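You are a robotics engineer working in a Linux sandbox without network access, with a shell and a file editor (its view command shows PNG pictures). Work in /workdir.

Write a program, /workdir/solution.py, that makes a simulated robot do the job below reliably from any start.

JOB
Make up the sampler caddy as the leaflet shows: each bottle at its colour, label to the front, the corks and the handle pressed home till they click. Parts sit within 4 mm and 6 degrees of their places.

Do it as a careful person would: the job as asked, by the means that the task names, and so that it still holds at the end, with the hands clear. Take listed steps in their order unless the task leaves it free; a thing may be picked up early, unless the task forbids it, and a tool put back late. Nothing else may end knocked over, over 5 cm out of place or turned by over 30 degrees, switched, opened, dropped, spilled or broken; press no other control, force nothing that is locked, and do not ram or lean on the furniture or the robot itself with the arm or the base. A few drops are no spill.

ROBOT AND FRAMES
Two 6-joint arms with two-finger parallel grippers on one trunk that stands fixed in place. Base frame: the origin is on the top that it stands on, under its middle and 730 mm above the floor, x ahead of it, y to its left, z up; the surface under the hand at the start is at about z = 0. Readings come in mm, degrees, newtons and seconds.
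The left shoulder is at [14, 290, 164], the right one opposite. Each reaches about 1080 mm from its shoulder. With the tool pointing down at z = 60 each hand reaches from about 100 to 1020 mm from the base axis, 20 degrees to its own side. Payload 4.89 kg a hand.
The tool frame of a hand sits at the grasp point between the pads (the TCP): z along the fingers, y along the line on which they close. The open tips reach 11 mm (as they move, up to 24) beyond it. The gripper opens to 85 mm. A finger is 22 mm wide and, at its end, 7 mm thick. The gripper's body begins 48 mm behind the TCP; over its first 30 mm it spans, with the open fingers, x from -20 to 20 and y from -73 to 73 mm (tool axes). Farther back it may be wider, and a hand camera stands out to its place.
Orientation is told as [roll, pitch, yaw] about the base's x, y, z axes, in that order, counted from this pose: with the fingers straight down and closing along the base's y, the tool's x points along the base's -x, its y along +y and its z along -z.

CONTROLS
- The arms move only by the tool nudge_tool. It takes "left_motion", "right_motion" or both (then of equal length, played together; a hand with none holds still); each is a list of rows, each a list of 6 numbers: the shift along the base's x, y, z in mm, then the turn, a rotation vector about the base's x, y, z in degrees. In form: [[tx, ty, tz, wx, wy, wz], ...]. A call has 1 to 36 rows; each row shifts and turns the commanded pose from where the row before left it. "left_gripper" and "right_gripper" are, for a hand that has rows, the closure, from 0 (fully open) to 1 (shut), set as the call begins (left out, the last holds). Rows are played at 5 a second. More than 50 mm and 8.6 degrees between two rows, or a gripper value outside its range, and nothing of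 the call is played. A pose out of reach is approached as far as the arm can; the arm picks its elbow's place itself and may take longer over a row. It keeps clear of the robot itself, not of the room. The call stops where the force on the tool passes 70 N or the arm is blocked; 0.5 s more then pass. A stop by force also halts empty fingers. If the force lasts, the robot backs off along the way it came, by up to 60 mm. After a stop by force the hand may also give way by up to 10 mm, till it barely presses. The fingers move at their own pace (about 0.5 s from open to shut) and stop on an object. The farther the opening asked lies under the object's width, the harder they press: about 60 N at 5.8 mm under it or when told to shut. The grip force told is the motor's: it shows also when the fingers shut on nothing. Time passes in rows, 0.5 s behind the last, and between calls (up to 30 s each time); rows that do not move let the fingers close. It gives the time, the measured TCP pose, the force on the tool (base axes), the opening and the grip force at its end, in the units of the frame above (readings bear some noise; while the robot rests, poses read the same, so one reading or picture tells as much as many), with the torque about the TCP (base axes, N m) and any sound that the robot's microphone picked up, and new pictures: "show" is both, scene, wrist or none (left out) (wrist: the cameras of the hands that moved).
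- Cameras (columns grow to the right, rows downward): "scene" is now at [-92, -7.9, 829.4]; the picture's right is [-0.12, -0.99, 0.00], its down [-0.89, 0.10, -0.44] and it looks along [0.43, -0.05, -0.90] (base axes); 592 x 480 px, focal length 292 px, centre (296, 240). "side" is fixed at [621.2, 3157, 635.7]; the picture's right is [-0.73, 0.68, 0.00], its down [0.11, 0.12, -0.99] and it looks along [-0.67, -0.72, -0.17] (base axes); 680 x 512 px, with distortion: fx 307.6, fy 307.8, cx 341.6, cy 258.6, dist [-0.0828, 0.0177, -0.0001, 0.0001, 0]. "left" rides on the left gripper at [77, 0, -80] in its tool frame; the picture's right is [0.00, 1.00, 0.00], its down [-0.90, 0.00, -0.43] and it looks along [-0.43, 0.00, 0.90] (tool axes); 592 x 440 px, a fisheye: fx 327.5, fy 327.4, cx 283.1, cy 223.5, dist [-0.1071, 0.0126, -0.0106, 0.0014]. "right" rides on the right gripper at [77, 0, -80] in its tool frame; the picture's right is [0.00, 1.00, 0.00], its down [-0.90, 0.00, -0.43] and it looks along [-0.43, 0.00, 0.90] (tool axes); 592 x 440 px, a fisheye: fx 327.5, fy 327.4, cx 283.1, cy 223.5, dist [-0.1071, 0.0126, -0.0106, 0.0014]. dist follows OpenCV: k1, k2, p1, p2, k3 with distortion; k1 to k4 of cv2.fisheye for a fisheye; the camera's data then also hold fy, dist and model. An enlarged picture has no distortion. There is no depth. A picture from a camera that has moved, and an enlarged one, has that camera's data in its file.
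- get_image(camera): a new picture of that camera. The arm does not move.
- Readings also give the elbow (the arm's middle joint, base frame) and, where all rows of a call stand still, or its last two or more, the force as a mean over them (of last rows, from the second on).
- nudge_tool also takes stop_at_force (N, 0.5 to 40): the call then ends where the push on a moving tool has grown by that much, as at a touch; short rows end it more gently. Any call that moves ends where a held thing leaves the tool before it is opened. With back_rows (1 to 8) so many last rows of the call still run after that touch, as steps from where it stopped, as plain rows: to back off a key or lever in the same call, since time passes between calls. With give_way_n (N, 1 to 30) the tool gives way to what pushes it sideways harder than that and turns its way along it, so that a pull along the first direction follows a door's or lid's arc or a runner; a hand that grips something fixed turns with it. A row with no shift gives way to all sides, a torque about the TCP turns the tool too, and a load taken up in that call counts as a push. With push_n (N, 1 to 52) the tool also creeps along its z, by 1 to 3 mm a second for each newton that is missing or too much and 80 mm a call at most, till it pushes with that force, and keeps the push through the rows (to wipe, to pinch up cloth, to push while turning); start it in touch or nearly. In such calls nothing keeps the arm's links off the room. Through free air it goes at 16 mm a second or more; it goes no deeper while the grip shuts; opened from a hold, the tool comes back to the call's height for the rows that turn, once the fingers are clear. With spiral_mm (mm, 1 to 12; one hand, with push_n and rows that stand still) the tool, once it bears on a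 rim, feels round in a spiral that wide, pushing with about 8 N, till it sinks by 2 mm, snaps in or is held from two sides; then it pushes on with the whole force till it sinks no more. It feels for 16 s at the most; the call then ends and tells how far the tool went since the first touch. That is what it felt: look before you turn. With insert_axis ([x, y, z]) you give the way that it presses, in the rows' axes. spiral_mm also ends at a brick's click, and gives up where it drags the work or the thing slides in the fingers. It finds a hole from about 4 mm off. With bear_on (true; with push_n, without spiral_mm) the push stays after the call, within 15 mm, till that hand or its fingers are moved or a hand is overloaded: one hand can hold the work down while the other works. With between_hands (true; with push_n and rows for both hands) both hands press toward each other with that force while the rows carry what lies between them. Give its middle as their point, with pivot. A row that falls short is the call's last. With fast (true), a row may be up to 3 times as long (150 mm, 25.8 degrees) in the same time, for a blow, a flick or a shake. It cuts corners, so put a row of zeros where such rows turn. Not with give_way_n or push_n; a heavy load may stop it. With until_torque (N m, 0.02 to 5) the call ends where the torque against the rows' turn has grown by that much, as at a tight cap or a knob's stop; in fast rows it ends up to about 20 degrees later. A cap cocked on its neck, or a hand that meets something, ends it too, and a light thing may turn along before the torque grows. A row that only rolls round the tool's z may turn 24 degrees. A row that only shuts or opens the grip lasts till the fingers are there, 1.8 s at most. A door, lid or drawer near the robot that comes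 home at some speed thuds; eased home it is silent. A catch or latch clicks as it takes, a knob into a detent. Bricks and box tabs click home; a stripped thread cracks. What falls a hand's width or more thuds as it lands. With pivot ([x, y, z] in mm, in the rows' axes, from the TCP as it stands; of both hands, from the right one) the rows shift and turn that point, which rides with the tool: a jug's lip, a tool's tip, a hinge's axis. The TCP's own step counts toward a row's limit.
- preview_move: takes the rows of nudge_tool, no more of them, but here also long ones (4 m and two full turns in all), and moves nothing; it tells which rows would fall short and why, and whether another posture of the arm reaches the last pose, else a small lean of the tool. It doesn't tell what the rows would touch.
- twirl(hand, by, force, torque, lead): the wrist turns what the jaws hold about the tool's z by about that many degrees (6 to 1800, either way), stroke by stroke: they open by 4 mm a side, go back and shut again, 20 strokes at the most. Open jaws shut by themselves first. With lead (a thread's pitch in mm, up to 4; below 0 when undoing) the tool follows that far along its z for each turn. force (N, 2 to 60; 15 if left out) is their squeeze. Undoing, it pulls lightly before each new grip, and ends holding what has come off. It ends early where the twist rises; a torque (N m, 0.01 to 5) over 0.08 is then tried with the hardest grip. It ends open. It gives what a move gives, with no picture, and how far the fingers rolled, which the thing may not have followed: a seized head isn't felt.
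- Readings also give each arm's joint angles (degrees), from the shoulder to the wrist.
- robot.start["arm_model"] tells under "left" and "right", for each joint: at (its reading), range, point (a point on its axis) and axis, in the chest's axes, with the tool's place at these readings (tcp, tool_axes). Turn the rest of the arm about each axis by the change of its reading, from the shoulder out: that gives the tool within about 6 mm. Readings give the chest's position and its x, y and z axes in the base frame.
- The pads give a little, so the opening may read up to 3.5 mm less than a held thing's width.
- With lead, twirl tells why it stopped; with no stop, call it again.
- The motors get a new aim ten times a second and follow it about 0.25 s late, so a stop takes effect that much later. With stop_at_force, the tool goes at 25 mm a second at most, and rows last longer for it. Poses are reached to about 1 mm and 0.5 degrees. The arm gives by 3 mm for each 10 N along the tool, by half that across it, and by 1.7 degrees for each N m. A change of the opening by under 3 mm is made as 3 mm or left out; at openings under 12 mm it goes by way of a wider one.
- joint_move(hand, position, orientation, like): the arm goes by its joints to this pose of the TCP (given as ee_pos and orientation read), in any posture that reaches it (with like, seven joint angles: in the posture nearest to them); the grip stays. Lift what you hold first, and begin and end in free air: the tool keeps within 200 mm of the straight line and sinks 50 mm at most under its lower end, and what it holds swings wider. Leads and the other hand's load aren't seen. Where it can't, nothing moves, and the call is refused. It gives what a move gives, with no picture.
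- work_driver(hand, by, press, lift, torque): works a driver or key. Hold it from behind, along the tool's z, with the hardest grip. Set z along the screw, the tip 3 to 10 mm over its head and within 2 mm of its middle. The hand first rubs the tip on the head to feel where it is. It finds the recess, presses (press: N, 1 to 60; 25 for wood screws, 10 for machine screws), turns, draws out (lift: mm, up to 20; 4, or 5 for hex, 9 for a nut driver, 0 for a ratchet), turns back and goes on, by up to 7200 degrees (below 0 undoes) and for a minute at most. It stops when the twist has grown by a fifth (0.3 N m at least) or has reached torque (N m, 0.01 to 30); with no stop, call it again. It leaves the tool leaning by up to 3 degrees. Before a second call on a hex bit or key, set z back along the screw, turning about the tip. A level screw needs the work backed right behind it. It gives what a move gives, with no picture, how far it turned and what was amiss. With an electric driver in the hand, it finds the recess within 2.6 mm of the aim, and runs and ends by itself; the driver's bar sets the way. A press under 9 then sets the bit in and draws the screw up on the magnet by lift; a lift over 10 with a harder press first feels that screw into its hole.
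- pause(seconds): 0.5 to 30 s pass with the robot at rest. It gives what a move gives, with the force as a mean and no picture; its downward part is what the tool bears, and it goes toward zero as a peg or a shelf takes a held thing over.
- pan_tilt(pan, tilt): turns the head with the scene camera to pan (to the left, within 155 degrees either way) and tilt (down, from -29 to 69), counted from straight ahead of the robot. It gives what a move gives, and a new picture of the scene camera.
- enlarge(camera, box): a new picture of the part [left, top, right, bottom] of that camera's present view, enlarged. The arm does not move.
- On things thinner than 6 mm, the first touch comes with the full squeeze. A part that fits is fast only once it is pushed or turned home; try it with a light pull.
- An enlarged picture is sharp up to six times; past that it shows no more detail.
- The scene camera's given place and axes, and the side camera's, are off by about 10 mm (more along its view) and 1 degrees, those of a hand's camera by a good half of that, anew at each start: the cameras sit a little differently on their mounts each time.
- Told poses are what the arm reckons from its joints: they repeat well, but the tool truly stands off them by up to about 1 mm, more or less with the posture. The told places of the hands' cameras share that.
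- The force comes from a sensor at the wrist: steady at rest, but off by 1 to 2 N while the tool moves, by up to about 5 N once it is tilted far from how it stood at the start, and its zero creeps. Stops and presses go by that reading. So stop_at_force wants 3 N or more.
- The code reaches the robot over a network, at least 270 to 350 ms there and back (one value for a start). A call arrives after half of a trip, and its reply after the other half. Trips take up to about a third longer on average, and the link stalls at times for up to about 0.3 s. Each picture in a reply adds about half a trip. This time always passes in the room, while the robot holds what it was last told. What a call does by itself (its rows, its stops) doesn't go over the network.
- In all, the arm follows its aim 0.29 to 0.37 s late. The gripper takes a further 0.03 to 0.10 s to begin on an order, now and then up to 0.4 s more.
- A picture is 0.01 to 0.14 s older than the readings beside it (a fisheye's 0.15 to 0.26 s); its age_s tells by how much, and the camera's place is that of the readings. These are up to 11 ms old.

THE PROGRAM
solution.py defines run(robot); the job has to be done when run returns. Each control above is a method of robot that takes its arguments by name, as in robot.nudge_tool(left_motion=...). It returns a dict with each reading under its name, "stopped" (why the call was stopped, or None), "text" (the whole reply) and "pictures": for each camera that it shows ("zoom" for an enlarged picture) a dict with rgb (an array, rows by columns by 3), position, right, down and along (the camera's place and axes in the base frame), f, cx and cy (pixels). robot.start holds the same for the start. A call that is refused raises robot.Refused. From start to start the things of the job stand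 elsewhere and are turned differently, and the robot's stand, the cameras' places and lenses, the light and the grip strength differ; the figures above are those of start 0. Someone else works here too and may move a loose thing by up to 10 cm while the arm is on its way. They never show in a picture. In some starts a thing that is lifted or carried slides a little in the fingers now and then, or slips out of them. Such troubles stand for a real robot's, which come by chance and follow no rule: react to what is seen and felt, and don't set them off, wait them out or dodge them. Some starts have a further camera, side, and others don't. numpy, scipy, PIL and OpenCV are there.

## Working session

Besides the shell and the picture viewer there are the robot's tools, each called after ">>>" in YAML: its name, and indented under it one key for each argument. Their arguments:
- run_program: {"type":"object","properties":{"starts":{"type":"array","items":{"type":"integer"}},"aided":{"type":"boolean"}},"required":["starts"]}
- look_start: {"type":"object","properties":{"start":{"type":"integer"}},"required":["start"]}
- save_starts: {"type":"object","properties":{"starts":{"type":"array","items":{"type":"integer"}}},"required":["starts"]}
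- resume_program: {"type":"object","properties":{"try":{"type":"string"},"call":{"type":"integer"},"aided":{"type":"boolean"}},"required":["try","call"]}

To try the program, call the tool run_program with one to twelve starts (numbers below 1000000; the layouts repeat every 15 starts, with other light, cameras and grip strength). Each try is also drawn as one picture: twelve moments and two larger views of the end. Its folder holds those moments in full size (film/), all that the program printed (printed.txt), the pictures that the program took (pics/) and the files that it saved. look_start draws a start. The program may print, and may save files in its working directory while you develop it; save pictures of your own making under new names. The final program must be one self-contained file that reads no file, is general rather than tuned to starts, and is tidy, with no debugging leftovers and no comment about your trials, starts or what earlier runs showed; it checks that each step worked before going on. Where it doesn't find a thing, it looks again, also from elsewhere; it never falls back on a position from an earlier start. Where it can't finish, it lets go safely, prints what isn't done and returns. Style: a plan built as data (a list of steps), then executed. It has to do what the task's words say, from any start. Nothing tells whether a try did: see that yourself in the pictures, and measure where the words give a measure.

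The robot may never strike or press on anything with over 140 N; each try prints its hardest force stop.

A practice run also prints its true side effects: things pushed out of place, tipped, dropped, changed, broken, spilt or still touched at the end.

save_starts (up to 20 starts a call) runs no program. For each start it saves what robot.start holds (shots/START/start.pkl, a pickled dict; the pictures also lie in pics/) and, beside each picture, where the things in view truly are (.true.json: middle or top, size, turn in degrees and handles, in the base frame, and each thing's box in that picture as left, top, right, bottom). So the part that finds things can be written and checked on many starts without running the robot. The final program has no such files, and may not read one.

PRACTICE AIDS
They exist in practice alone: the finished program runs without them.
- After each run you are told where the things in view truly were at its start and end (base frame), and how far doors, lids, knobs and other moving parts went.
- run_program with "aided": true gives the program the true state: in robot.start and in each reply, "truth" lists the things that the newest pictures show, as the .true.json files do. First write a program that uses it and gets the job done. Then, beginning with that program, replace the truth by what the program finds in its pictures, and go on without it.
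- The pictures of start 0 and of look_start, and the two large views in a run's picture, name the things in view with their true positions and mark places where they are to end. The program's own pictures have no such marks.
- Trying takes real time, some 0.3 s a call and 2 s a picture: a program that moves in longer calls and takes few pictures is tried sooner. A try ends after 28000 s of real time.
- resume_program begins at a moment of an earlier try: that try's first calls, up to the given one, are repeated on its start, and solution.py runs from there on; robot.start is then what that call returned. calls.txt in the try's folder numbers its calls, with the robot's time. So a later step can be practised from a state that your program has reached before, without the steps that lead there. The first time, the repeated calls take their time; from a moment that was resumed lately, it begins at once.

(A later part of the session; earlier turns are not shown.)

```bash
cd /workdir && ls && wc -l src/*.py devhooks.py && cat src/10_geometry.py src/20_vision.py
```

```text
__pycache__
build.py
c1.py
dev.py
devhooks.py
ed.py
f1.py
f2.py
f3.py
kit.py
l1.py
m1.py
m10.py
m11.py
m12.py
m2.py
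m3.py
m4.py
m5.py
m6.py
m7.py
m8.py
m9.py
mont.py
old
pics
plot.py
pr.sh
runs
shots
solution.py
src
start0
sv.py
t.py
t1.py
tmp
  176 src/10_geometry.py
  218 src/20_vision.py
  198 src/30_parts.py
  230 src/40_hand.py
  161 src/50_find.py
  296 src/55_scene.py
  336 src/60_job.py
   57 devhooks.py
 1672 total
import contextlib
import itertools
from dataclasses import dataclass

import cv2
import numpy as np
from scipy.spatial.transform import Rotation

# ---------------------------------------------------------------- geometry (mm, degrees)

EX, EY, EZ = np.eye(3)
DOWN = np.diag([-1.0, 1.0, -1.0])


def unit(v):
    v = np.asarray(v, float)
    return v / np.maximum(np.linalg.norm(v, axis=-1, keepdims=True), 1e-9)


def wrap(angle, period=360.0):
    return (angle + period / 2) % period - period / 2


def turn(axis, angle):
    return Rotation.from_rotvec(unit(axis) * angle, degrees=True).as_matrix()


def frame(position=(0, 0, 0), axes=None):
    pose = np.eye(4)
    pose[:3, 3] = position
    if axes is not None:
        pose[:3, :3] = axes
    return pose


def upright(x, y, z, yaw=0.0):
    return frame((x, y, z), turn(EZ, yaw))


def twist(step):
    return frame(step[:3], Rotation.from_rotvec(step[3:], degrees=True).as_matrix())


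def untwist(pose):
    return np.r_[pose[:3, 3], Rotation.from_matrix(pose[:3, :3]).as_rotvec(degrees=True)]


def inverse(pose):
    return frame(-pose[:3, :3].T @ pose[:3, 3], pose[:3, :3].T)


def apply(pose, points):
    return np.asarray(points, float) @ pose[:3, :3].T + pose[:3, 3]


def shifted(pose, offset):
    return frame(pose[:3, 3] + offset, pose[:3, :3])


def heading(vector):
    return np.degrees(np.arctan2(vector[1], vector[0]))


def angle_between(a, b):
    return np.degrees(np.arccos(np.clip(unit(a) @ unit(b), -1, 1)))


def pointing_down(yaw, pitch=0.0):
    """Tool axes; at yaw 0 the hand camera is on the robot's side, at pitch 25 it looks straight down."""
    return turn(EZ, yaw) @ turn(EY, pitch) @ DOWN


class Shape:
    """A part as short pieces of visible edge, and the solids that hide edges."""

    def __init__(self, spacing, shortest=np.inf, fringe=0.4):
        self.spacing, self.shortest, self.fringe = spacing, shortest, fringe
        self.points, self.spans = np.zeros((0, 3)), np.zeros((0, 3))
        self.radii, self.facing, self.corners = np.zeros(0), np.zeros((0, 3)), np.zeros((0, 3))
        self.boxes, self.rods = [], []

    def pieces(self, length):
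        return max(int(round(length / self.spacing)), 1 + 2 * (length > 2 * self.shortest))

    def add(self, points, spans, radius=0.0, facing=(0, 0, 0), corner=(0, 0, 0)):
        self.points = np.vstack([self.points, points])
        self.spans = np.vstack([self.spans, np.broadcast_to(spans, points.shape)])
        self.facing = np.vstack([self.facing, np.broadcast_to(facing, points.shape)])
        self.corners = np.vstack([self.corners, np.broadcast_to(corner, points.shape)])
        self.radii = np.r_[self.radii, np.full(len(points), radius)]

    def line(self, a, b, **options):
        a, b = np.array(a, float), np.array(b, float)
        n = self.pieces(np.linalg.norm(b - a))
        self.add(a + np.outer((np.arange(n) + 0.5) / n, b - a), (b - a) / n * 0.4, **options)

    def path(self, corners, closed=False, **options):
        for a, b in zip(corners, corners[1:] + (corners[:1] if closed else [])):
            self.line(a, b, **options)

    def ring(self, centre, radius, axis=EZ, count=20):
        u = unit(np.cross(axis, EY if abs(axis[1]) < 0.9 else EX))
        v = np.cross(axis, u)
        a = np.arange(count)[:, None] * 2 * np.pi / count
        self.add(np.add(centre, radius * (np.cos(a) * u + np.sin(a) * v)),
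                 (np.cos(a) * v - np.sin(a) * u) * radius * 0.1)

    def rod(self, a, b, radius, solid=True):
        """A cylinder: its two outlines follow the eye."""
        self.line(a, b, radius=radius)
        self.line(a, b, radius=-radius)
        if solid:
            self.rods.append((np.array(a, float), np.array(b, float), radius))

    def solid(self, a, b):
        self.boxes.append((np.minimum(a, b).astype(float), np.maximum(a, b).astype(float)))

    def box(self, low, high, radius, above=-np.inf):
        """The rounded edges of a box, but for those that lie wholly under a height."""
        middle, half = np.add(low, high) / 2, np.subtract(high, low) / 2 - radius
        for k, signs in itertools.product(range(3), itertools.product((-1, 1), repeat=2)):
            corner, along = np.insert(signs, k, 0), np.eye(3)[k] * half
            if middle[2] + corner[2] * half[2] > above:
                self.line(middle + corner * half - along, middle + corner * half + along,
                          radius=radius, corner=unit(corner))

    def outline(self, eye):
        """The edge points as seen from eye; those of round things lie where the line of sight grazes them."""
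        side = unit(np.cross(self.spans, self.points - eye))
        lean = (side * self.corners).sum(1, keepdims=True)
        rounded = np.where(np.abs(lean) > 0.7, side * np.sign(lean), self.corners)
        return self.points + np.where(self.corners.any(1, keepdims=True), rounded, side) * self.radii[:, None]

    def hides(self, eye, points, margin=-0.35):
        """Which points lie behind this shape's solids, grown by margin."""
        rays = points - eye
        rays = np.where(np.abs(rays) < 1e-9, 1e-9, rays)
        hidden = np.zeros(len(points), bool)
        for low, high in self.boxes:
            a, b = (low - margin - eye) / rays, (high + margin - eye) / rays
            enter, leave = np.minimum(a, b).max(1), np.maximum(a, b).min(1)
            hidden |= (enter < leave) & (enter < 1) & (leave > 0)
        for start, end, radius in self.rods:
            axis, length = unit(end - start), np.linalg.norm(end - start)
            along, height = rays @ axis + 1e-9, (eye - start) @ axis
            across, offset = rays - np.outer(along, axis), eye - start - height * axis
            square = (across ** 2).sum(1) + 1e-9
            middle = -(across @ offset) / square
            gap = middle ** 2 - (offset @ offset - (radius + margin) ** 2) / square
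            half = np.sqrt(np.maximum(gap, 0))
            a, b = (-margin - height) / along, (length + margin - height) / along
            enter = np.maximum(middle - half, np.minimum(a, b))
            leave = np.minimum(middle + half, np.maximum(a, b))
            hidden |= (gap > 0) & (enter < leave) & (enter < 1) & (leave > 0)
        return hidden

    def distance(self, points):
        """How far each point is from this shape's boxes."""
        gaps = [np.linalg.norm(np.maximum(0, np.maximum(low - points, points - high)), axis=1)
                for low, high in self.boxes]
        return np.min(gaps, axis=0)


class Body:
    """Anything with a pose; that of a held part counts from its hand's tool frame. Fits turn it about pivot."""

    def __init__(self, shape=None, pose=None):
        self.shape, self.hand, self.pivot = shape, None, np.eye(4)
        self.sunk, self.blank = 0.0, False
        self.pose = np.eye(4) if pose is None else pose

    def step(self, by):
        self.pose = self.pose @ self.pivot @ twist(by) @ inverse(self.pivot)

    def away_from(self, pose):
        return untwist(inverse(pose @ self.pivot) @ self.pose @ self.pivot)

# ---------------------------------------------------------------- pictures and model fitting

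CAMERA_LEAN = 25.46
CAMERA = frame((77.0, 0.0, -80.0), turn(EY, -CAMERA_LEAN) @ turn(EZ, 90))


def fingertip(opening):
    """How far the finger tips reach beyond the TCP at this opening."""
    return float(np.interp(opening, [0, 20, 30, 42, 55, 70, 85], [24.0, 23.8, 23.0, 21.6, 19.4, 15.8, 11.0]))


def gripper_shape(opening):
    shape, tip = Shape(1), fingertip(opening)
    for side in (-1, 1):
        inner = side * opening / 2
        shape.solid((-11.5, inner, tip - 38), (11.5, inner + side * 8, tip))
        shape.solid((-9, inner + side * 7, tip - 45), (9, inner + side * 15, tip - 8))
        shape.solid((-18, inner + side * 2, -70), (18, inner + side * 31, tip - 34))
    shape.solid((-20, -40, -110), (20, 40, -48))
    return shape


class Lens:
    """Maps between pixels and the camera's frame, for the fisheye and for enlarged pictures."""

    def __init__(self, picture):
        self.size = np.array(picture["rgb"].shape[1::-1])
        self.focal = np.array([picture["f"], picture.get("fy", picture["f"])])
        self.centre = np.array([picture["cx"], picture["cy"]])
        self.fisheye = picture["dist"] if picture.get("model") == "fisheye" else None

    def bend(self, angle):
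        return angle * np.polyval(np.r_[self.fisheye[::-1], 1], angle ** 2)

    def pixels(self, points):
        if self.fisheye is None:
            return points[..., :2] / np.maximum(points[..., 2:], 1.0) * self.focal + self.centre
        radius = np.linalg.norm(points[..., :2], axis=-1, keepdims=True) + 1e-9
        angle = np.minimum(np.arctan2(radius, points[..., 2:]), 1.4)
        return points[..., :2] / radius * self.bend(angle) * self.focal + self.centre

    def inside(self, pixels, border=3):
        good = ((pixels > border) & (pixels < self.size - 1 - border)).all(-1)
        if self.fisheye is not None:
            good &= np.linalg.norm(pixels - self.centre, axis=-1) < 300
        return good


class Sight:
    """What a hand's camera sees from a pose of the tool. slack takes up the arm's own error in that posture."""

    def __init__(self, hand, tool, lens):
        self.hand, self.mount, self.slack = hand, hand.mount, Body()
        self.tool, self.lens, self.gripper = tool, lens, gripper_shape(hand.opening)

    def camera(self):
        return self.tool @ CAMERA @ self.slack.pose @ self.mount.pose

    def place(self, body):
        """The body's pose in the camera's frame."""
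        return inverse(self.camera() if body.hand is None else CAMERA @ self.mount.pose) @ body.pose

    def clear(self, points, others=(), own=None):
        """Which points (camera frame) are in the picture and hidden by nothing."""
        mount = CAMERA @ self.mount.pose
        good = self.lens.inside(self.lens.pixels(points)) & (points[:, 2] > 20)
        good &= ~self.gripper.hides(mount[:3, 3], apply(mount, points), 0.5)
        for other in others:
            if other is not own:
                back = inverse(self.place(other))
                good[good] = ~other.shape.hides(back[:3, 3], apply(back, points[good]), other.shape.fringe)
        return good

    def visible(self, body, others):
        """The body's edge points, and which of them can be seen."""
        shape, place = body.shape, self.place(body)
        eye = inverse(place)[:3, 3]
        points = shape.outline(eye)
        seen = ~shape.hides(eye, points) & (points[:, 2] >= body.sunk) & self.clear(apply(place, points), others, body)
        seen &= ~shape.facing.any(1) | ((unit(eye - points) * shape.facing).sum(1) > 0.12) & (not body.blank)
        return points, seen & (np.linalg.norm(np.cross(unit(eye - points), unit(shape.spans)), axis=1) > 0.15)


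class View(Sight):
    """A picture that a hand's camera has taken."""

    def __init__(self, picture, hand):
        super().__init__(hand, hand.pose, Lens(picture))
        self.rgb = picture["rgb"]
        self.log = cv2.GaussianBlur(np.log(self.rgb.astype(np.float32) + 25), (0, 0), 0.7)

    def sample(self, image, pixels):
        flat = pixels.reshape(-1, pixels.shape[-2], 2).astype(np.float32)
        values = cv2.remap(image, flat[..., 0], flat[..., 1], cv2.INTER_LINEAR, borderMode=cv2.BORDER_REPLICATE)
        return values.reshape(pixels.shape[:-1] + image.shape[2:])


class Edges:
    """The visible edges of one body in one view, with the picture's contrast across each of them."""

    def __init__(self, view, body, others, reach):
        self.view, self.body = view, body
        shape, place = body.shape, view.place(body)
        points, seen = view.visible(body, others)
        self.index, self.points = np.flatnonzero(seen), points[seen]
        self.count = len(self.index)
        if not self.count:
            return
        local = apply(place, self.points)
        self.pixels = view.lens.pixels(local)
        span = view.lens.pixels(apply(place, self.points + shape.spans[seen])) - self.pixels
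        self.normals = unit(span[:, ::-1] * [1, -1])
        slope = [((view.lens.pixels(local + 0.1 * e) - self.pixels) * self.normals).sum(1) * 10 for e in np.eye(3)]
        self.slope, self.local = np.column_stack(slope), local
        self.scale = np.linalg.norm(self.slope, axis=1)
        self.reach = int(np.clip(np.ceil(reach * np.median(self.scale)), 4, 110))
        across = np.arange(-self.reach - 1, self.reach + 2)
        grid = (self.pixels[:, None, None] + np.linspace(-1, 1, 7)[None, :, None, None] * span[:, None, None]
                + across[None, None, :, None] * self.normals[:, None, None])
        profile = view.sample(view.log, grid).mean(1)
        self.contrast = np.linalg.norm(profile[:, 2:] - profile[:, :-2], axis=2) / 2
        self.find_peaks()

    def find_peaks(self):
        left, middle, right = self.contrast[:, :-2], self.contrast[:, 1:-1], self.contrast[:, 2:]
        floor = max(0.008, 2.2 * np.percentile(self.contrast, 30))
        peak = (middle >= left) & (middle > right) & (middle > floor)
        fine = 0.5 * (left - right) / np.minimum(left - 2 * middle + right, -1e-9)
        self.offsets = np.arange(1 - self.reach, self.reach) + np.clip(fine, -0.5, 0.5)
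        self.strength = np.where(peak, middle / (middle + 3 * floor), 0)

    def jacobian(self, block):
        """Pixels across each edge for each mm and degree of a block's pose; None if they don't follow it."""
        view = self.view
        if block is self.body:
            slope = self.slope @ (view.place(block) @ block.pivot)[:3, :3]
            return np.c_[slope, np.radians(np.cross(apply(inverse(block.pivot), self.points), slope))]
        if block is view.mount or (block is view.slack and self.body.hand is None):
            return -np.c_[self.slope, np.radians(np.cross(self.local, self.slope))]
        return None

    def match(self, expected, spread):
        """Each edge's likeliest place near the expected offset, and how far it is to be trusted."""
        sigma = np.maximum(spread * self.scale, 0.7)[:, None]
        weights = self.strength * np.exp(-0.5 * ((self.offsets - expected[:, None]) / sigma) ** 2)
        rows, best = np.arange(self.count), weights.argmax(1)
        return self.offsets[rows, best], weights[rows, best]

    def score_table(self, spread):
        sigma = max(spread * np.median(self.scale), 0.8)
        table, width = np.zeros_like(self.strength), int(2.5 * sigma)
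        padded = np.pad(self.strength, ((0, 0), (width, width)))
        for k in range(2 * width + 1):
            table = np.maximum(table, padded[:, k:k + table.shape[1]] * np.exp(-0.5 * ((k - width) / sigma) ** 2))
        return np.pad(table, ((0, 0), (1, 1)))


def edges_of(views, bodies, others, reach):
    found = [Edges(view, body, list(bodies) + list(others), reach) for view in views for body in bodies]
    return [edges for edges in found if edges.count]


def search(views, body, ranges, others=(), spread=0.8):
    """Move the body to where its edges match best, within ranges (mm and degrees, its own axes)."""
    ranges = np.array(ranges, float)
    lever = np.abs(apply(inverse(body.pivot), body.shape.points)).max()
    found = edges_of(views, [body], others, ranges[:3].max() * 1.2 + np.radians(ranges[3:].max()) * lever + 2)
    if not found:
        return
    random, best = np.random.default_rng(0), np.zeros((1, 6))
    for share, width, count in ((1, 2, 6000), (0.25, 1.4, 3000), (0.08, 1, 2000)):
        steps = best[random.integers(len(best), size=count)] + random.uniform(-1, 1, (count, 6)) * ranges * share
        steps = np.clip(np.vstack([best, steps]), -ranges, ranges)
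        scores = np.zeros(len(steps))
        for edges in found:
            table = edges.score_table(spread * width)
            column = np.rint(steps @ edges.jacobian(body).T).astype(int) + edges.reach
            scores += table[np.arange(edges.count), np.clip(column, 0, 2 * edges.reach)].sum(1)
        best = steps[np.argsort(-scores)[:20]]
    body.step(best[0])


def refine(views, bodies, freedom, others=(), spreads=(1.2, 0.6, 0.3, 0.2)):
    """Least squares on matched edges. freedom: (body or mount, expected pose, its standard deviations)."""
    prior = np.concatenate([1 / np.square(sigma) for _, _, sigma in freedom])
    for spread in spreads:
        found = edges_of(views, bodies, others, 3 * spread + 1)
        slopes = []
        for edges in found:
            parts = [edges.jacobian(block) for block, _, _ in freedom]
            slopes.append(np.hstack([np.zeros((edges.count, 6)) if part is None else part for part in parts]))
        away = np.concatenate([block.away_from(expected) for block, expected, _ in freedom])
        step = np.zeros(len(prior))
        for _ in range(6):
            normal, pull = np.diag(prior), -prior * away
            for edges, slope in zip(found, slopes):
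                offsets, weights = edges.match(slope @ step, spread)
                weights = weights / (0.6 ** 2 + (0.25 * edges.scale) ** 2)
                normal += slope.T @ (slope * weights[:, None])
                pull += slope.T @ (weights * offsets)
            step = np.linalg.solve(normal, pull)
        for k, (block, _, _) in enumerate(freedom):
            block.step(step[6 * k:6 * k + 6])


def support(views, body, others=(), axes=(), tolerance=0.5):
    """The share of the body's visible edges that the pictures show where they should be.

    With axes (0 to 5: shifts, then turns), it is the least share among the edges that pin down each of them.
    """
    hits, weights = [np.zeros(1)], [np.full((1, len(axes) + 1), 1e-6)]
    for edges in edges_of(views, [body], others, 4):
        near = np.abs(edges.offsets) < np.maximum(tolerance * edges.scale, 1.0)[:, None]
        hits.append(np.minimum((edges.strength * near).max(1) / 0.4, 1))
        weights.append(np.c_[np.ones(edges.count), edges.jacobian(body)[:, list(axes)] ** 2])
    hits, weights = np.concatenate(hits), np.vstack(weights)
    return float((hits @ weights / weights.sum(0)).min() * min(len(hits) / 8, 1))
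```

```bash
cd /workdir && cat src/30_parts.py src/40_hand.py
```

```text
# ---------------------------------------------------------------- the parts (origin under the middle, front to -y)

PITCH, FLOOR, WALL, POST, PIN_X = 47.1, 8.0, 44.8, 112.0, 100.65
BOTTLE_HEIGHT, SHOULDER, YOKE_THICK, STEM, PIN, BOARD = 135.0, 88.0, 5.8, 14.7, 19.5, 8.0
CELLS = [k * PITCH for k in (-1.5, -0.5, 0.5, 1.5)]


def caddy_shape():
    shape = Shape(6)
    length, width, inner, gap, groove, depth = 109.5, 29.95, 91.8, 21.4, 3.12, 3.4
    for k in (-1, 1):
        shape.path([(k * length, -width, POST), (k * length, width, POST),
                    (k * inner, width, POST), (k * inner, -width, POST)], closed=True)
        shape.ring((k * PIN_X, 0, POST), 4.63, count=12)
        shape.solid((k * inner, -width, 0), (k * length, width, POST))
        shape.solid((-inner, k * (gap + depth), 0), (inner, k * width, WALL))
        shape.line((k * length, -width, 3), (k * length, width, 3))
        shape.line((-length, k * width, 3), (length, k * width, 3))
        shape.line((k * inner, -gap, FLOOR), (k * inner, gap, FLOOR))
        shape.line((-inner, k * width, WALL), (inner, k * width, WALL))
        for j in (-1, 1):
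            shape.line((k * length, j * width, 3), (k * length, j * width, POST))
            shape.line((k * inner, j * width, WALL), (k * inner, j * width, POST))
        ends = [-inner, -PITCH - groove, -PITCH + groove, -groove, groove, PITCH - groove, PITCH + groove, inner]
        for a, b in zip(ends[::2], ends[1::2]):
            shape.line((a, k * gap, WALL), (b, k * gap, WALL))
            shape.line((a, k * gap, FLOOR), (b, k * gap, FLOOR))
            shape.solid((a, k * gap, 0), (b, k * width, WALL))
        for x in (-PITCH, 0, PITCH):
            shape.path([(x - groove, k * gap, WALL), (x - groove, k * (gap + depth), WALL),
                        (x + groove, k * (gap + depth), WALL), (x + groove, k * gap, WALL)])
    shape.solid((-inner, -width, 0), (inner, width, FLOOR))
    return shape


def divider_shape():
    shape = Shape(6, 1)
    shape.box((-2.43, -23.6, 1.5), (2.43, 23.6, 58.5), 0.3)
    for k in (-1, 1):
        shape.line((-2.2, k * 22.3, 58.5), (2.2, k * 22.3, 58.5), facing=(0, k, 0))
    shape.solid((-2.4, -23.5, 3), (2.4, 23.5, 58.4))
    return shape


def bottle_shape():
    shape = Shape(6, fringe=6)
    shape.box((-17.4, -17.4, 6), (17.4, 17.4, SHOULDER), 2, above=20)
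    shape.box((-20.1, -20.1, 0), (20.1, 20.1, 90), 4.5, above=20)
    shape.solid((-16.9, -16.9, 6), (16.9, 16.9, 87.5))
    shape.rod((0, 0, 103), (0, 0, 133), 10.5, solid=False)
    shape.ring((0, 0, BOTTLE_HEIGHT + 0.2), 8.45, count=16)
    shape.ring((0, 0, BOTTLE_HEIGHT + 0.2), 9.0, count=16)
    shape.spacing = 3
    for x in (-15, 15):
        shape.line((x, -20.4, 41.4), (x, -20.4, 83.2), facing=-EY)
    for z in (41.4, 46.3, 74.3, 83.2):
        shape.line((-15, -20.4, z), (15, -20.4, z), facing=-EY)
    return shape


def yoke_shape():
    shape = Shape(8)
    shape.box((-109.5, -21, 0), (109.5, 21, YOKE_THICK), 0.3)
    shape.solid((-109.5, -21, 0), (109.5, 21, YOKE_THICK))
    for x in CELLS:
        shape.ring((x, 0, YOKE_THICK), 12.25)
    for k in (-1, 1):
        shape.ring((k * PIN_X, 0, YOKE_THICK), 5.5, count=12)
    return shape


def cork_shape():
    shape = Shape(4)
    shape.ring((0, 0, 27), 13.4, count=24)
    shape.ring((0, 0, 26), 14.4, count=24)
    shape.ring((0, 0, STEM), 14.4, count=24)
    shape.rod((0, 0, STEM), (0, 0, 26), 14.4)
    shape.rod((0, 0, 2), (0, 0, STEM), 7)
    return shape


def handle_shape():
    shape, height, bend = Shape(6), 94.5, 16
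    shape.rod((-41, 0, height), (41, 0, height), 9.9)
    for k in (-1, 1):
        shape.ring((k * 45.15, 0, height), 7.4, axis=EX, count=12)
        shape.rod((k * 47, 0, height), (k * (PIN_X - bend), 0, height), 3.85)
        arc = [(k * (PIN_X - bend + bend * np.sin(a)), 0, height - bend + bend * np.cos(a))
               for a in np.linspace(0, np.pi / 2, 5)]
        for a, b in zip(arc, arc[1:]):
            shape.rod(a, b, 3.85)
        shape.rod((k * PIN_X, 0, PIN + 8), (k * PIN_X, 0, height - bend), 3.85)
        shape.rod((k * PIN_X, 0, 4), (k * PIN_X, 0, PIN), 3.9)
        shape.rod((k * PIN_X, 0, PIN), (k * PIN_X, 0, PIN + 4.8), 7.95)
        shape.ring((k * PIN_X, 0, PIN + 4.8), 7.95, count=40)
    return shape


def lattice(xs, ys, zs):
    return np.array(list(itertools.product(xs, ys, zs)), float)


def standing(*heights):
    return [upright(0, 0, height) for height in heights]


def fallen(axis, angle, height):
    return [frame((0, 0, height + ground), turn(axis, angle)) for ground in (0, BOARD)]


@dataclass(eq=False)
class Kind:
    """What all parts of one kind share, in a part's own frame."""
    shape: Shape
    height: float
    cores: np.ndarray       # points that show its colour
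    stances: list           # the ways it may rest; it is laid out in the first
    racked: float = 0.0     # how much of it its rack hides
    prints: tuple = ()      # patches of its front, each in another colour than the next
    sides: tuple = ()       # turns that bring another side, alike but for the print, to the front
    symmetry: tuple = (0,)  # turns that leave it the same
    entry: float = 0.0      # the height over the table at which it enters its seat
    grip: tuple = ()        # standing: its width, the height of the finger tips, the tool's yaws
    side_grip: tuple = ()   # fallen: its width, the place of the pads, the tool's yaws


AROUND = tuple(range(0, 360, 30))
CADDY = Kind(caddy_shape(), POST, lattice((-104, -97, 97, 104), (-25.5, 25.5), (POST,)), standing(0),
             prints=[lattice((x - 12, x + 12), (-30,), (19, 24, 29)) for x in CELLS], sides=(0, 180))
DIVIDER = Kind(divider_shape(), 58.0, lattice((0,), (-18, 0, 18), (55,)),
               standing(BOARD, 0) + fallen(EY, 90, 2.5), racked=16.0, symmetry=(0, 180), entry=WALL,
               grip=(5.0, 45.0, (90, -90)), side_grip=(48.0, (0, 0, 46), (0,)))
BOTTLE = Kind(bottle_shape(), BOTTLE_HEIGHT, lattice((-13, 13), (-13, -6, 6, 13), (82,)),
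              standing(BOARD, 0) + fallen(EX, 90, 20.1), sides=(0, 90, 180, 270), entry=66.0,
              prints=[lattice((-10, 0, 10), (-20.4,), (78, 79.5)), lattice((-11, 11), (-20.4,), (57, 63, 69)),
                      lattice((-2, 0, 2), (-20.4,), (60, 62, 64))],
              grip=(21.0, 107.0, (90, 70, 110, 45, 135)), side_grip=(40.2, (0, 0, 62), (0,)))
YOKE = Kind(yoke_shape(), YOKE_THICK, lattice((-90, -PITCH, 0, PITCH, 90), (-14, 0, 14), (YOKE_THICK,)),
            standing(16, 0, BOARD), symmetry=(0, 180), entry=FLOOR + BOTTLE_HEIGHT, grip=(42.0, -3.0, (0, 180)))
CORK = Kind(cork_shape(), 27.0, lattice((-7, 7), (-7, 7), (24,)),
            standing(9.3, 0, BOARD) + fallen(EX, 90, 14.4) + fallen(EX, 180, 27), racked=STEM - 0.5, symmetry=AROUND,
            entry=FLOOR + BOTTLE_HEIGHT, grip=(28.6, STEM + 1.5, AROUND), side_grip=(28.6, (0, 0, 20), (0,)))
HANDLE = Kind(handle_shape(), 104.5, lattice((-38, -19, 0, 19, 38), (0,), (90.5, 98.5)),
              standing(8.5) + fallen(EX, 90, 9), racked=PIN - 0.5, symmetry=(0, 180), entry=POST + YOKE_THICK,
              grip=(19.8, 82.5, (0, 180)), side_grip=(7.7, (PIN_X, 0, 62), (90, -90)))

# name: kind, count, palest and deepest shade as (red - green, yellow - blue) in log units against the table
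KIT = {
    "caddy": (CADDY, 1, (-0.2, -0.55), (-0.9, -1.42)),
    "yoke": (YOKE, 1, (0.14, 0.85), (0.19, 1.5)),
    "handle": (HANDLE, 1, (0.2, 0.19), (0.48, 0.66)),
    "lemon bottle": (BOTTLE, 1, (0.01, 0.2), (0.03, 0.9)),
    "pistachio bottle": (BOTTLE, 1, (-0.05, 0.11), (-0.16, 0.33)),
    "aniseed bottle": (BOTTLE, 1, (-0.12, -0.12), (-0.65, -0.58)),
    "melon bottle": (BOTTLE, 1, (0.22, 0.32), (0.5, 0.98)),
    "cork": (CORK, 4, (0.15, 0.12), (0.4, 0.48)),
    "divider": (DIVIDER, 3, (0.12, 0.27), (0.29, 0.6)),
}


class Part(Body):
    """A part at rest (fits turn it about level axes), held, or in its seat (a pose in the caddy's frame)."""

    def __init__(self, name, pose, stance=None):
        self.name, self.kind = name, KIT[name][0]
        super().__init__(self.kind.shape, pose)
        self.seat, self.home, self.width, self.missing, self.clicked = None, pose, 0.0, False, False
        self.blank = bool(self.kind.sides)
        if stance is not None:
            self.pivot = frame((0, 0, self.kind.height / 2), stance[:3, :3].T)
            self.sunk = self.kind.racked * (stance is self.kind.stances[0])

    def hold(self, hand, pose):
        """From now on the pose counts from this hand's tool frame, and fits turn it about the pads' middle."""
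        self.hand, self.pose, self.pivot, self.sunk = hand, pose, inverse(pose) @ frame((0, 0, 12)), 0.0
        hand.load = self

    def leave(self, pose):
        self.hand.load = None
        self.hand, self.pose, self.pivot = None, pose, np.eye(4)

    def world(self):
        return self.pose if self.hand is None else self.hand.pose @ self.pose

    def points(self):
        return apply(self.world(), self.shape.points)

    def middle(self):
        return apply(self.world(), (0, 0, self.kind.height / 2))

    def ground(self):
        """How low the fingers may go beside it."""
        return min(self.pose[2, 3], BOARD) if self.stands() else self.points()[:, 2].min()

    def stands(self):
        return self.world()[2, 2] > 0.9


# ---------------------------------------------------------------- the arms

UPPER_ARM, FOREARM, SIDE_OFFSET, WRIST_LINK, TOOL_LENGTH = 425.0, 392.0, 134.0, 100.0, 242.0
FULL_SPAN, FULL_OPENING, CLEAR_HEIGHT, OVER_LEAFLET = 806.0, 85.0, 172.0, 280.0
HAND_CORNERS = np.vstack([lattice((-11, 11), (-20, 20), (24,)), lattice((-45, 102), (-45, 45), (-60, -115))])


class Fault(Exception):
    """Something went wrong that another try may mend."""


def between(a, b, share):
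    axes = Rotation.from_rotvec(share * Rotation.from_matrix(b[:3, :3] @ a[:3, :3].T).as_rotvec()).as_matrix()
    return frame(a[:3, 3] + share * (b[:3, 3] - a[:3, 3]), axes @ a[:3, :3])


def row(a, b):
    return np.r_[b[:3, 3] - a[:3, 3], Rotation.from_matrix(b[:3, :3] @ a[:3, :3].T).as_rotvec(degrees=True)]


def apart(a, b):
    """Distance and angle between two poses."""
    step = row(a, b)
    return np.linalg.norm(step[:3]), np.linalg.norm(step[3:])


def paced(curve, step):
    """Poses along curve(0..1), one a row, that start and end gently."""
    shares = np.linspace(0, 1, 31)
    poses = [curve(share) for share in shares]
    lengths = np.r_[0, np.cumsum([np.max(np.divide(apart(a, b), (step, 7.5))) for a, b in zip(poses, poses[1:])])]
    if lengths[-1] < 1e-3:
        return []
    speeds = [0.4, 0.45, 0.15] if lengths[-1] < 1 else [0.3, 0.7] + [1] * int(lengths[-1] - 1) + [0.7, 0.35, 0.1, 0]
    if sum(speeds) < lengths[-1]:
        speeds.insert(2, 1)
    return [curve(np.interp(at, lengths, shares)) for at in np.cumsum(speeds) / sum(speeds) * lengths[-1]]


def line(start, end, step):
    return paced(lambda share: between(start, end, share), step)


class Hand:
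    """An arm with its gripper and camera. A posture is azimuth, reach, TCP height, pitch, roll and spin."""

    def __init__(self, robot, name):
        self.robot, self.name, self.side = robot, name, 1 if name == "left" else -1
        self.elbow_back, self.elbow_out, self.handicap = (120, 150, 0) if name == "left" else (15, 25, 6)
        self.base = np.add(robot.start["chest position"], robot.start["arm_model"][name]["point"][0])
        self.lens, self.mount = Lens(robot.start["pictures"][name]), Body()
        self.calibrated, self.white = False, np.zeros(2)
        self.heard, self.load, self.clearance = [], None, CLEAR_HEIGHT
        self.read(robot.start)
        self.aim = self.pose

    def read(self, reply):
        axes = Rotation.from_euler("xyz", reply[self.name + "_orientation"], degrees=True).as_matrix() @ DOWN
        self.pose = frame(reply[self.name + "_ee_pos"], axes)
        self.opening, self.force = reply[self.name + "_width"], np.array(reply[self.name + "_wrist_force"])
        self.reply = reply
        self.heard += [str(reply["heard"])] if reply.get("heard") else []

    def heard_click(self):
        return any("snap" in sound or "click" in sound for sound in self.heard)

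    def posture(self, pose):
        wrist = pose[:3, 3] - TOOL_LENGTH * pose[:3, 2] - self.base
        reach = np.sqrt(max(wrist[:2] @ wrist[:2] - SIDE_OFFSET ** 2, 1))
        azimuth = heading(wrist) + self.side * heading((reach, SIDE_OFFSET))
        angles = Rotation.from_matrix(turn(EZ, -azimuth) @ pose[:3, :3] @ DOWN).as_euler("YXZ", degrees=True)
        return np.r_[azimuth, reach, pose[2, 3], angles]

    def pose_at(self, posture):
        swing = turn(EZ, posture[0])
        axes = swing @ Rotation.from_euler("YXZ", posture[3:], degrees=True).as_matrix() @ DOWN
        position = self.base + swing @ (posture[1], -self.side * SIDE_OFFSET, 0) + TOOL_LENGTH * axes[:, 2]
        return frame(np.r_[position[:2], posture[2]], axes)

    def forearm_end(self, posture):
        """Where the forearm ends, outward and upward from the shoulder."""
        pitch, roll = np.radians(posture[3:5])
        height = posture[2] + TOOL_LENGTH * np.cos(pitch) * np.cos(roll) - self.base[2]
        return np.array([posture[1] - WRIST_LINK * np.cos(pitch), height + WRIST_LINK * np.sin(pitch)])

    def strain(self, pose):
        """A cost for poses that stretch the arm, crowd it, or swing the elbow out behind the robot."""
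        posture = self.posture(pose)
        end = self.forearm_end(posture)
        span = np.linalg.norm(end)
        if not 170 < span < FULL_SPAN - 3 or abs(posture[5]) > 165 or abs(posture[4]) > 55 or abs(posture[0]) > 150:
            return np.inf
        bend = np.arccos((UPPER_ARM ** 2 + span ** 2 - FOREARM ** 2) / (2 * UPPER_ARM * span))
        slope = np.radians(heading(end)) + bend
        back = max(0, -UPPER_ARM * np.cos(slope))
        outward = -self.side * back * np.sin(np.radians(posture[0]))
        tool = (apply(pose, [(0, 0, -60), (0, 0, -150), (0, 0, -TOOL_LENGTH), (65, 0, -85)]) - self.base)
        tool = tool @ turn(EZ, posture[0]) + (0, self.side * SIDE_OFFSET, 0)
        upper_arm = np.array([np.cos(slope), 0, np.sin(slope)])
        gaps = np.linalg.norm(tool - np.outer(np.clip(tool @ upper_arm, 0, UPPER_ARM), upper_arm), axis=1)
        excess = [(back - 120) / self.elbow_back, (outward - self.elbow_out) / 20, (span - 785) / 25,
                  (145 - gaps.min()) / 15, (abs(posture[5]) - 150) / 12]
        return float(np.square(np.maximum(excess, 0)).sum())

    def leg(self, start, end):
        """A curve between two postures: a chord that neither nears the base nor leaves the arm's reach."""
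        ends = [posture[1] * np.exp(1j * np.radians(posture[0])) for posture in (start, end)]

        def curve(share):
            posture, point = start + share * (end - start), ends[0] + share * (ends[1] - ends[0])
            posture[:2] = np.angle(point, deg=True), max(abs(point), min(start[1], end[1]))
            outward, upward = self.forearm_end(posture)
            posture[1] -= max(0, outward - np.sqrt(max((FULL_SPAN - 3) ** 2 - upward ** 2, 0)))
            return self.pose_at(posture)
        return curve

    def safe_height(self, pose, load=None):
        """The TCP's height at which the hand, so turned, and its load (points, tool frame) pass over all parts."""
        if load is None:
            load = np.zeros((1, 3)) if self.load is None else apply(self.load.pose, self.load.shape.points)
        return self.clearance - (np.vstack([HAND_CORNERS, load]) @ pose[2, :3]).min()

    def route(self, start, target, load=None):
        """Poses, one a row: up, across and down."""
        distance, angle = apart(start, target)
        if distance < 25 and angle < 20:
            return line(start, target, 30) + [target]
        height = max(max(self.safe_height(pose, load), min(pose[2, 3], OVER_LEAFLET)) for pose in (start, target))
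        first, last = self.posture(start), self.posture(target)
        stops = [first] + [np.r_[p[:2], max(p[2], height), p[3:]] for p in (first, last)] + [last]
        return [pose for a, b in zip(stops, stops[1:]) for pose in paced(self.leg(a, b), 42)] + [target]

    def rows(self, poses):
        return {self.name + "_motion": [row(a, b).tolist() for a, b in zip([self.aim] + poses, poses)]}

    def reaches(self, poses):
        """Ask the robot whether it can follow these poses."""
        poses = [poses[k] for k in np.unique(np.linspace(0, len(poses) - 1, 36).round().astype(int))]
        try:
            text = self.robot.preview_move(**self.rows(poses))["text"]
            if "every row is in reach" not in text: print('   PREVIEW', text[:330].replace(chr(10), ' '))  # dev
            return "every row is in reach" in text
        except self.robot.Refused:
            return False

    def play(self, poses, opening=None, **options):
        """Drive the tool through poses, one a row. False if it did not get to the last."""
        if opening is not None:
            options[self.name + "_gripper"] = float(np.clip(1 - opening / FULL_OPENING, 0, 1))
        for first in range(0, len(poses), 36):
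            chunk = poses[first:first + 36]
            self.read(self.robot.nudge_tool(**self.rows(chunk), **options))
            note_call(self, chunk, options)  # dev
            distance, angle = apart(self.pose, chunk[-1])
            self.aim = self.pose if self.reply["stopped"] or distance > 1.3 or angle > 0.8 else chunk[-1]
            if self.reply["stopped"] or distance > 4:
                return False
        return True

    def fingers(self, opening):
        self.play([self.aim], opening)

    def move(self, target, step=30, opening=None):
        return self.play(line(self.aim, target, step) + [target], opening)

    def creep(self, stages, force):
        """Go through (pose, mm a row) stages. False if the tool met something on the way."""
        poses = [self.aim]
        for target, step in stages:
            start, count = poses[-1], int(np.ceil(np.max(np.divide(apart(poses[-1], target), (step, 2))) + 1e-6))
            poses += [between(start, target, (k + 1) / count) for k in range(count)]
        return self.play(poses[1:], stop_at_force=force)

    def push(self, force, rows, **options):
        """Bear down with this force. The arm gives under it, so its aim ends up below the tool."""
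        self.play([self.aim] * rows, push_n=force, insert_axis=[0, 0, -1], **options)
        self.aim = shifted(self.pose, (0, 0, 0 if self.reply["stopped"] else -0.3 * max(self.force[2], 0)))

    def settle(self, target):
        """Go to a pose close by as exactly as the arm can."""
        for _ in range(3):
            self.move(target)
            error = np.abs(row(self.pose, target))
            if error[:2].max() < 0.65 and error[2] < 1.5 and error[3:].max() < 0.45:
                return
            self.aim = self.pose

    def rise(self, distance):
        self.move(shifted(self.aim, (0, 0, max(distance, 0))), 10)

    def travel(self, target, opening=None, lift=0):
        """Go to a pose over the tops of the parts, after easing straight up by lift."""
        if opening is not None and opening > self.opening + 3 and self.aim[2, 3] < self.safe_height(self.aim) - 15:
            self.travel(shifted(self.aim, (0, 0, self.safe_height(self.aim) - self.aim[2, 3])))
        start = shifted(self.aim, (0, 0, lift))
        if not self.play(line(self.aim, start, 10)[:-3] + self.route(start, target), opening):
            raise Fault(f"the {self.name} hand did not get through: {self.reply['stopped']}")

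    def travel_to_any(self, poses, opening=None, lift=0):
        """Go to the first of these poses that the robot says it can reach."""
        for pose in poses:
            if self.strain(pose) < np.inf and self.reaches(self.route(shifted(self.aim, (0, 0, lift)), pose)):
                return self.travel(pose, opening, lift)
        raise Fault(f"the {self.name} hand cannot get there")

    def approach(self, target, opening=None, lift=0):
        """Travel to above a pose and feel the way down to it. False if something is in the way."""
        drop = max(0, self.safe_height(target) - target[2, 3])
        self.travel(shifted(target, (0, 0, drop)), opening, lift)
        return drop == 0 or self.creep([(target, 5), (target, 5)], 5)

    def look(self, points=None, margin=12):
        """A picture, enlarged round these points (base frame) if they leave room for that."""
        box = None
        if points is not None:
            pixels = self.lens.pixels(apply(inverse(self.pose @ CAMERA @ self.mount.pose), points))
            pixels = np.clip(pixels, 0, self.lens.size - 1)
            half = max(np.ptp(pixels, axis=0).max() / 2 + margin, 50)
            if half < 190:
                middle = np.clip((pixels.min(0) + pixels.max(0)) / 2, half, self.lens.size - 1 - half)
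                box = [int(v) for v in np.r_[middle - half, middle + half]]
        if box is None:
            picture = self.robot.get_image(camera=self.name)
        else:
            picture = self.robot.enlarge(camera=self.name, box=box)
        view = View(picture["pictures"]["zoom" if box else self.name], self)
        note_view(view, picture)  # dev
        return view
```

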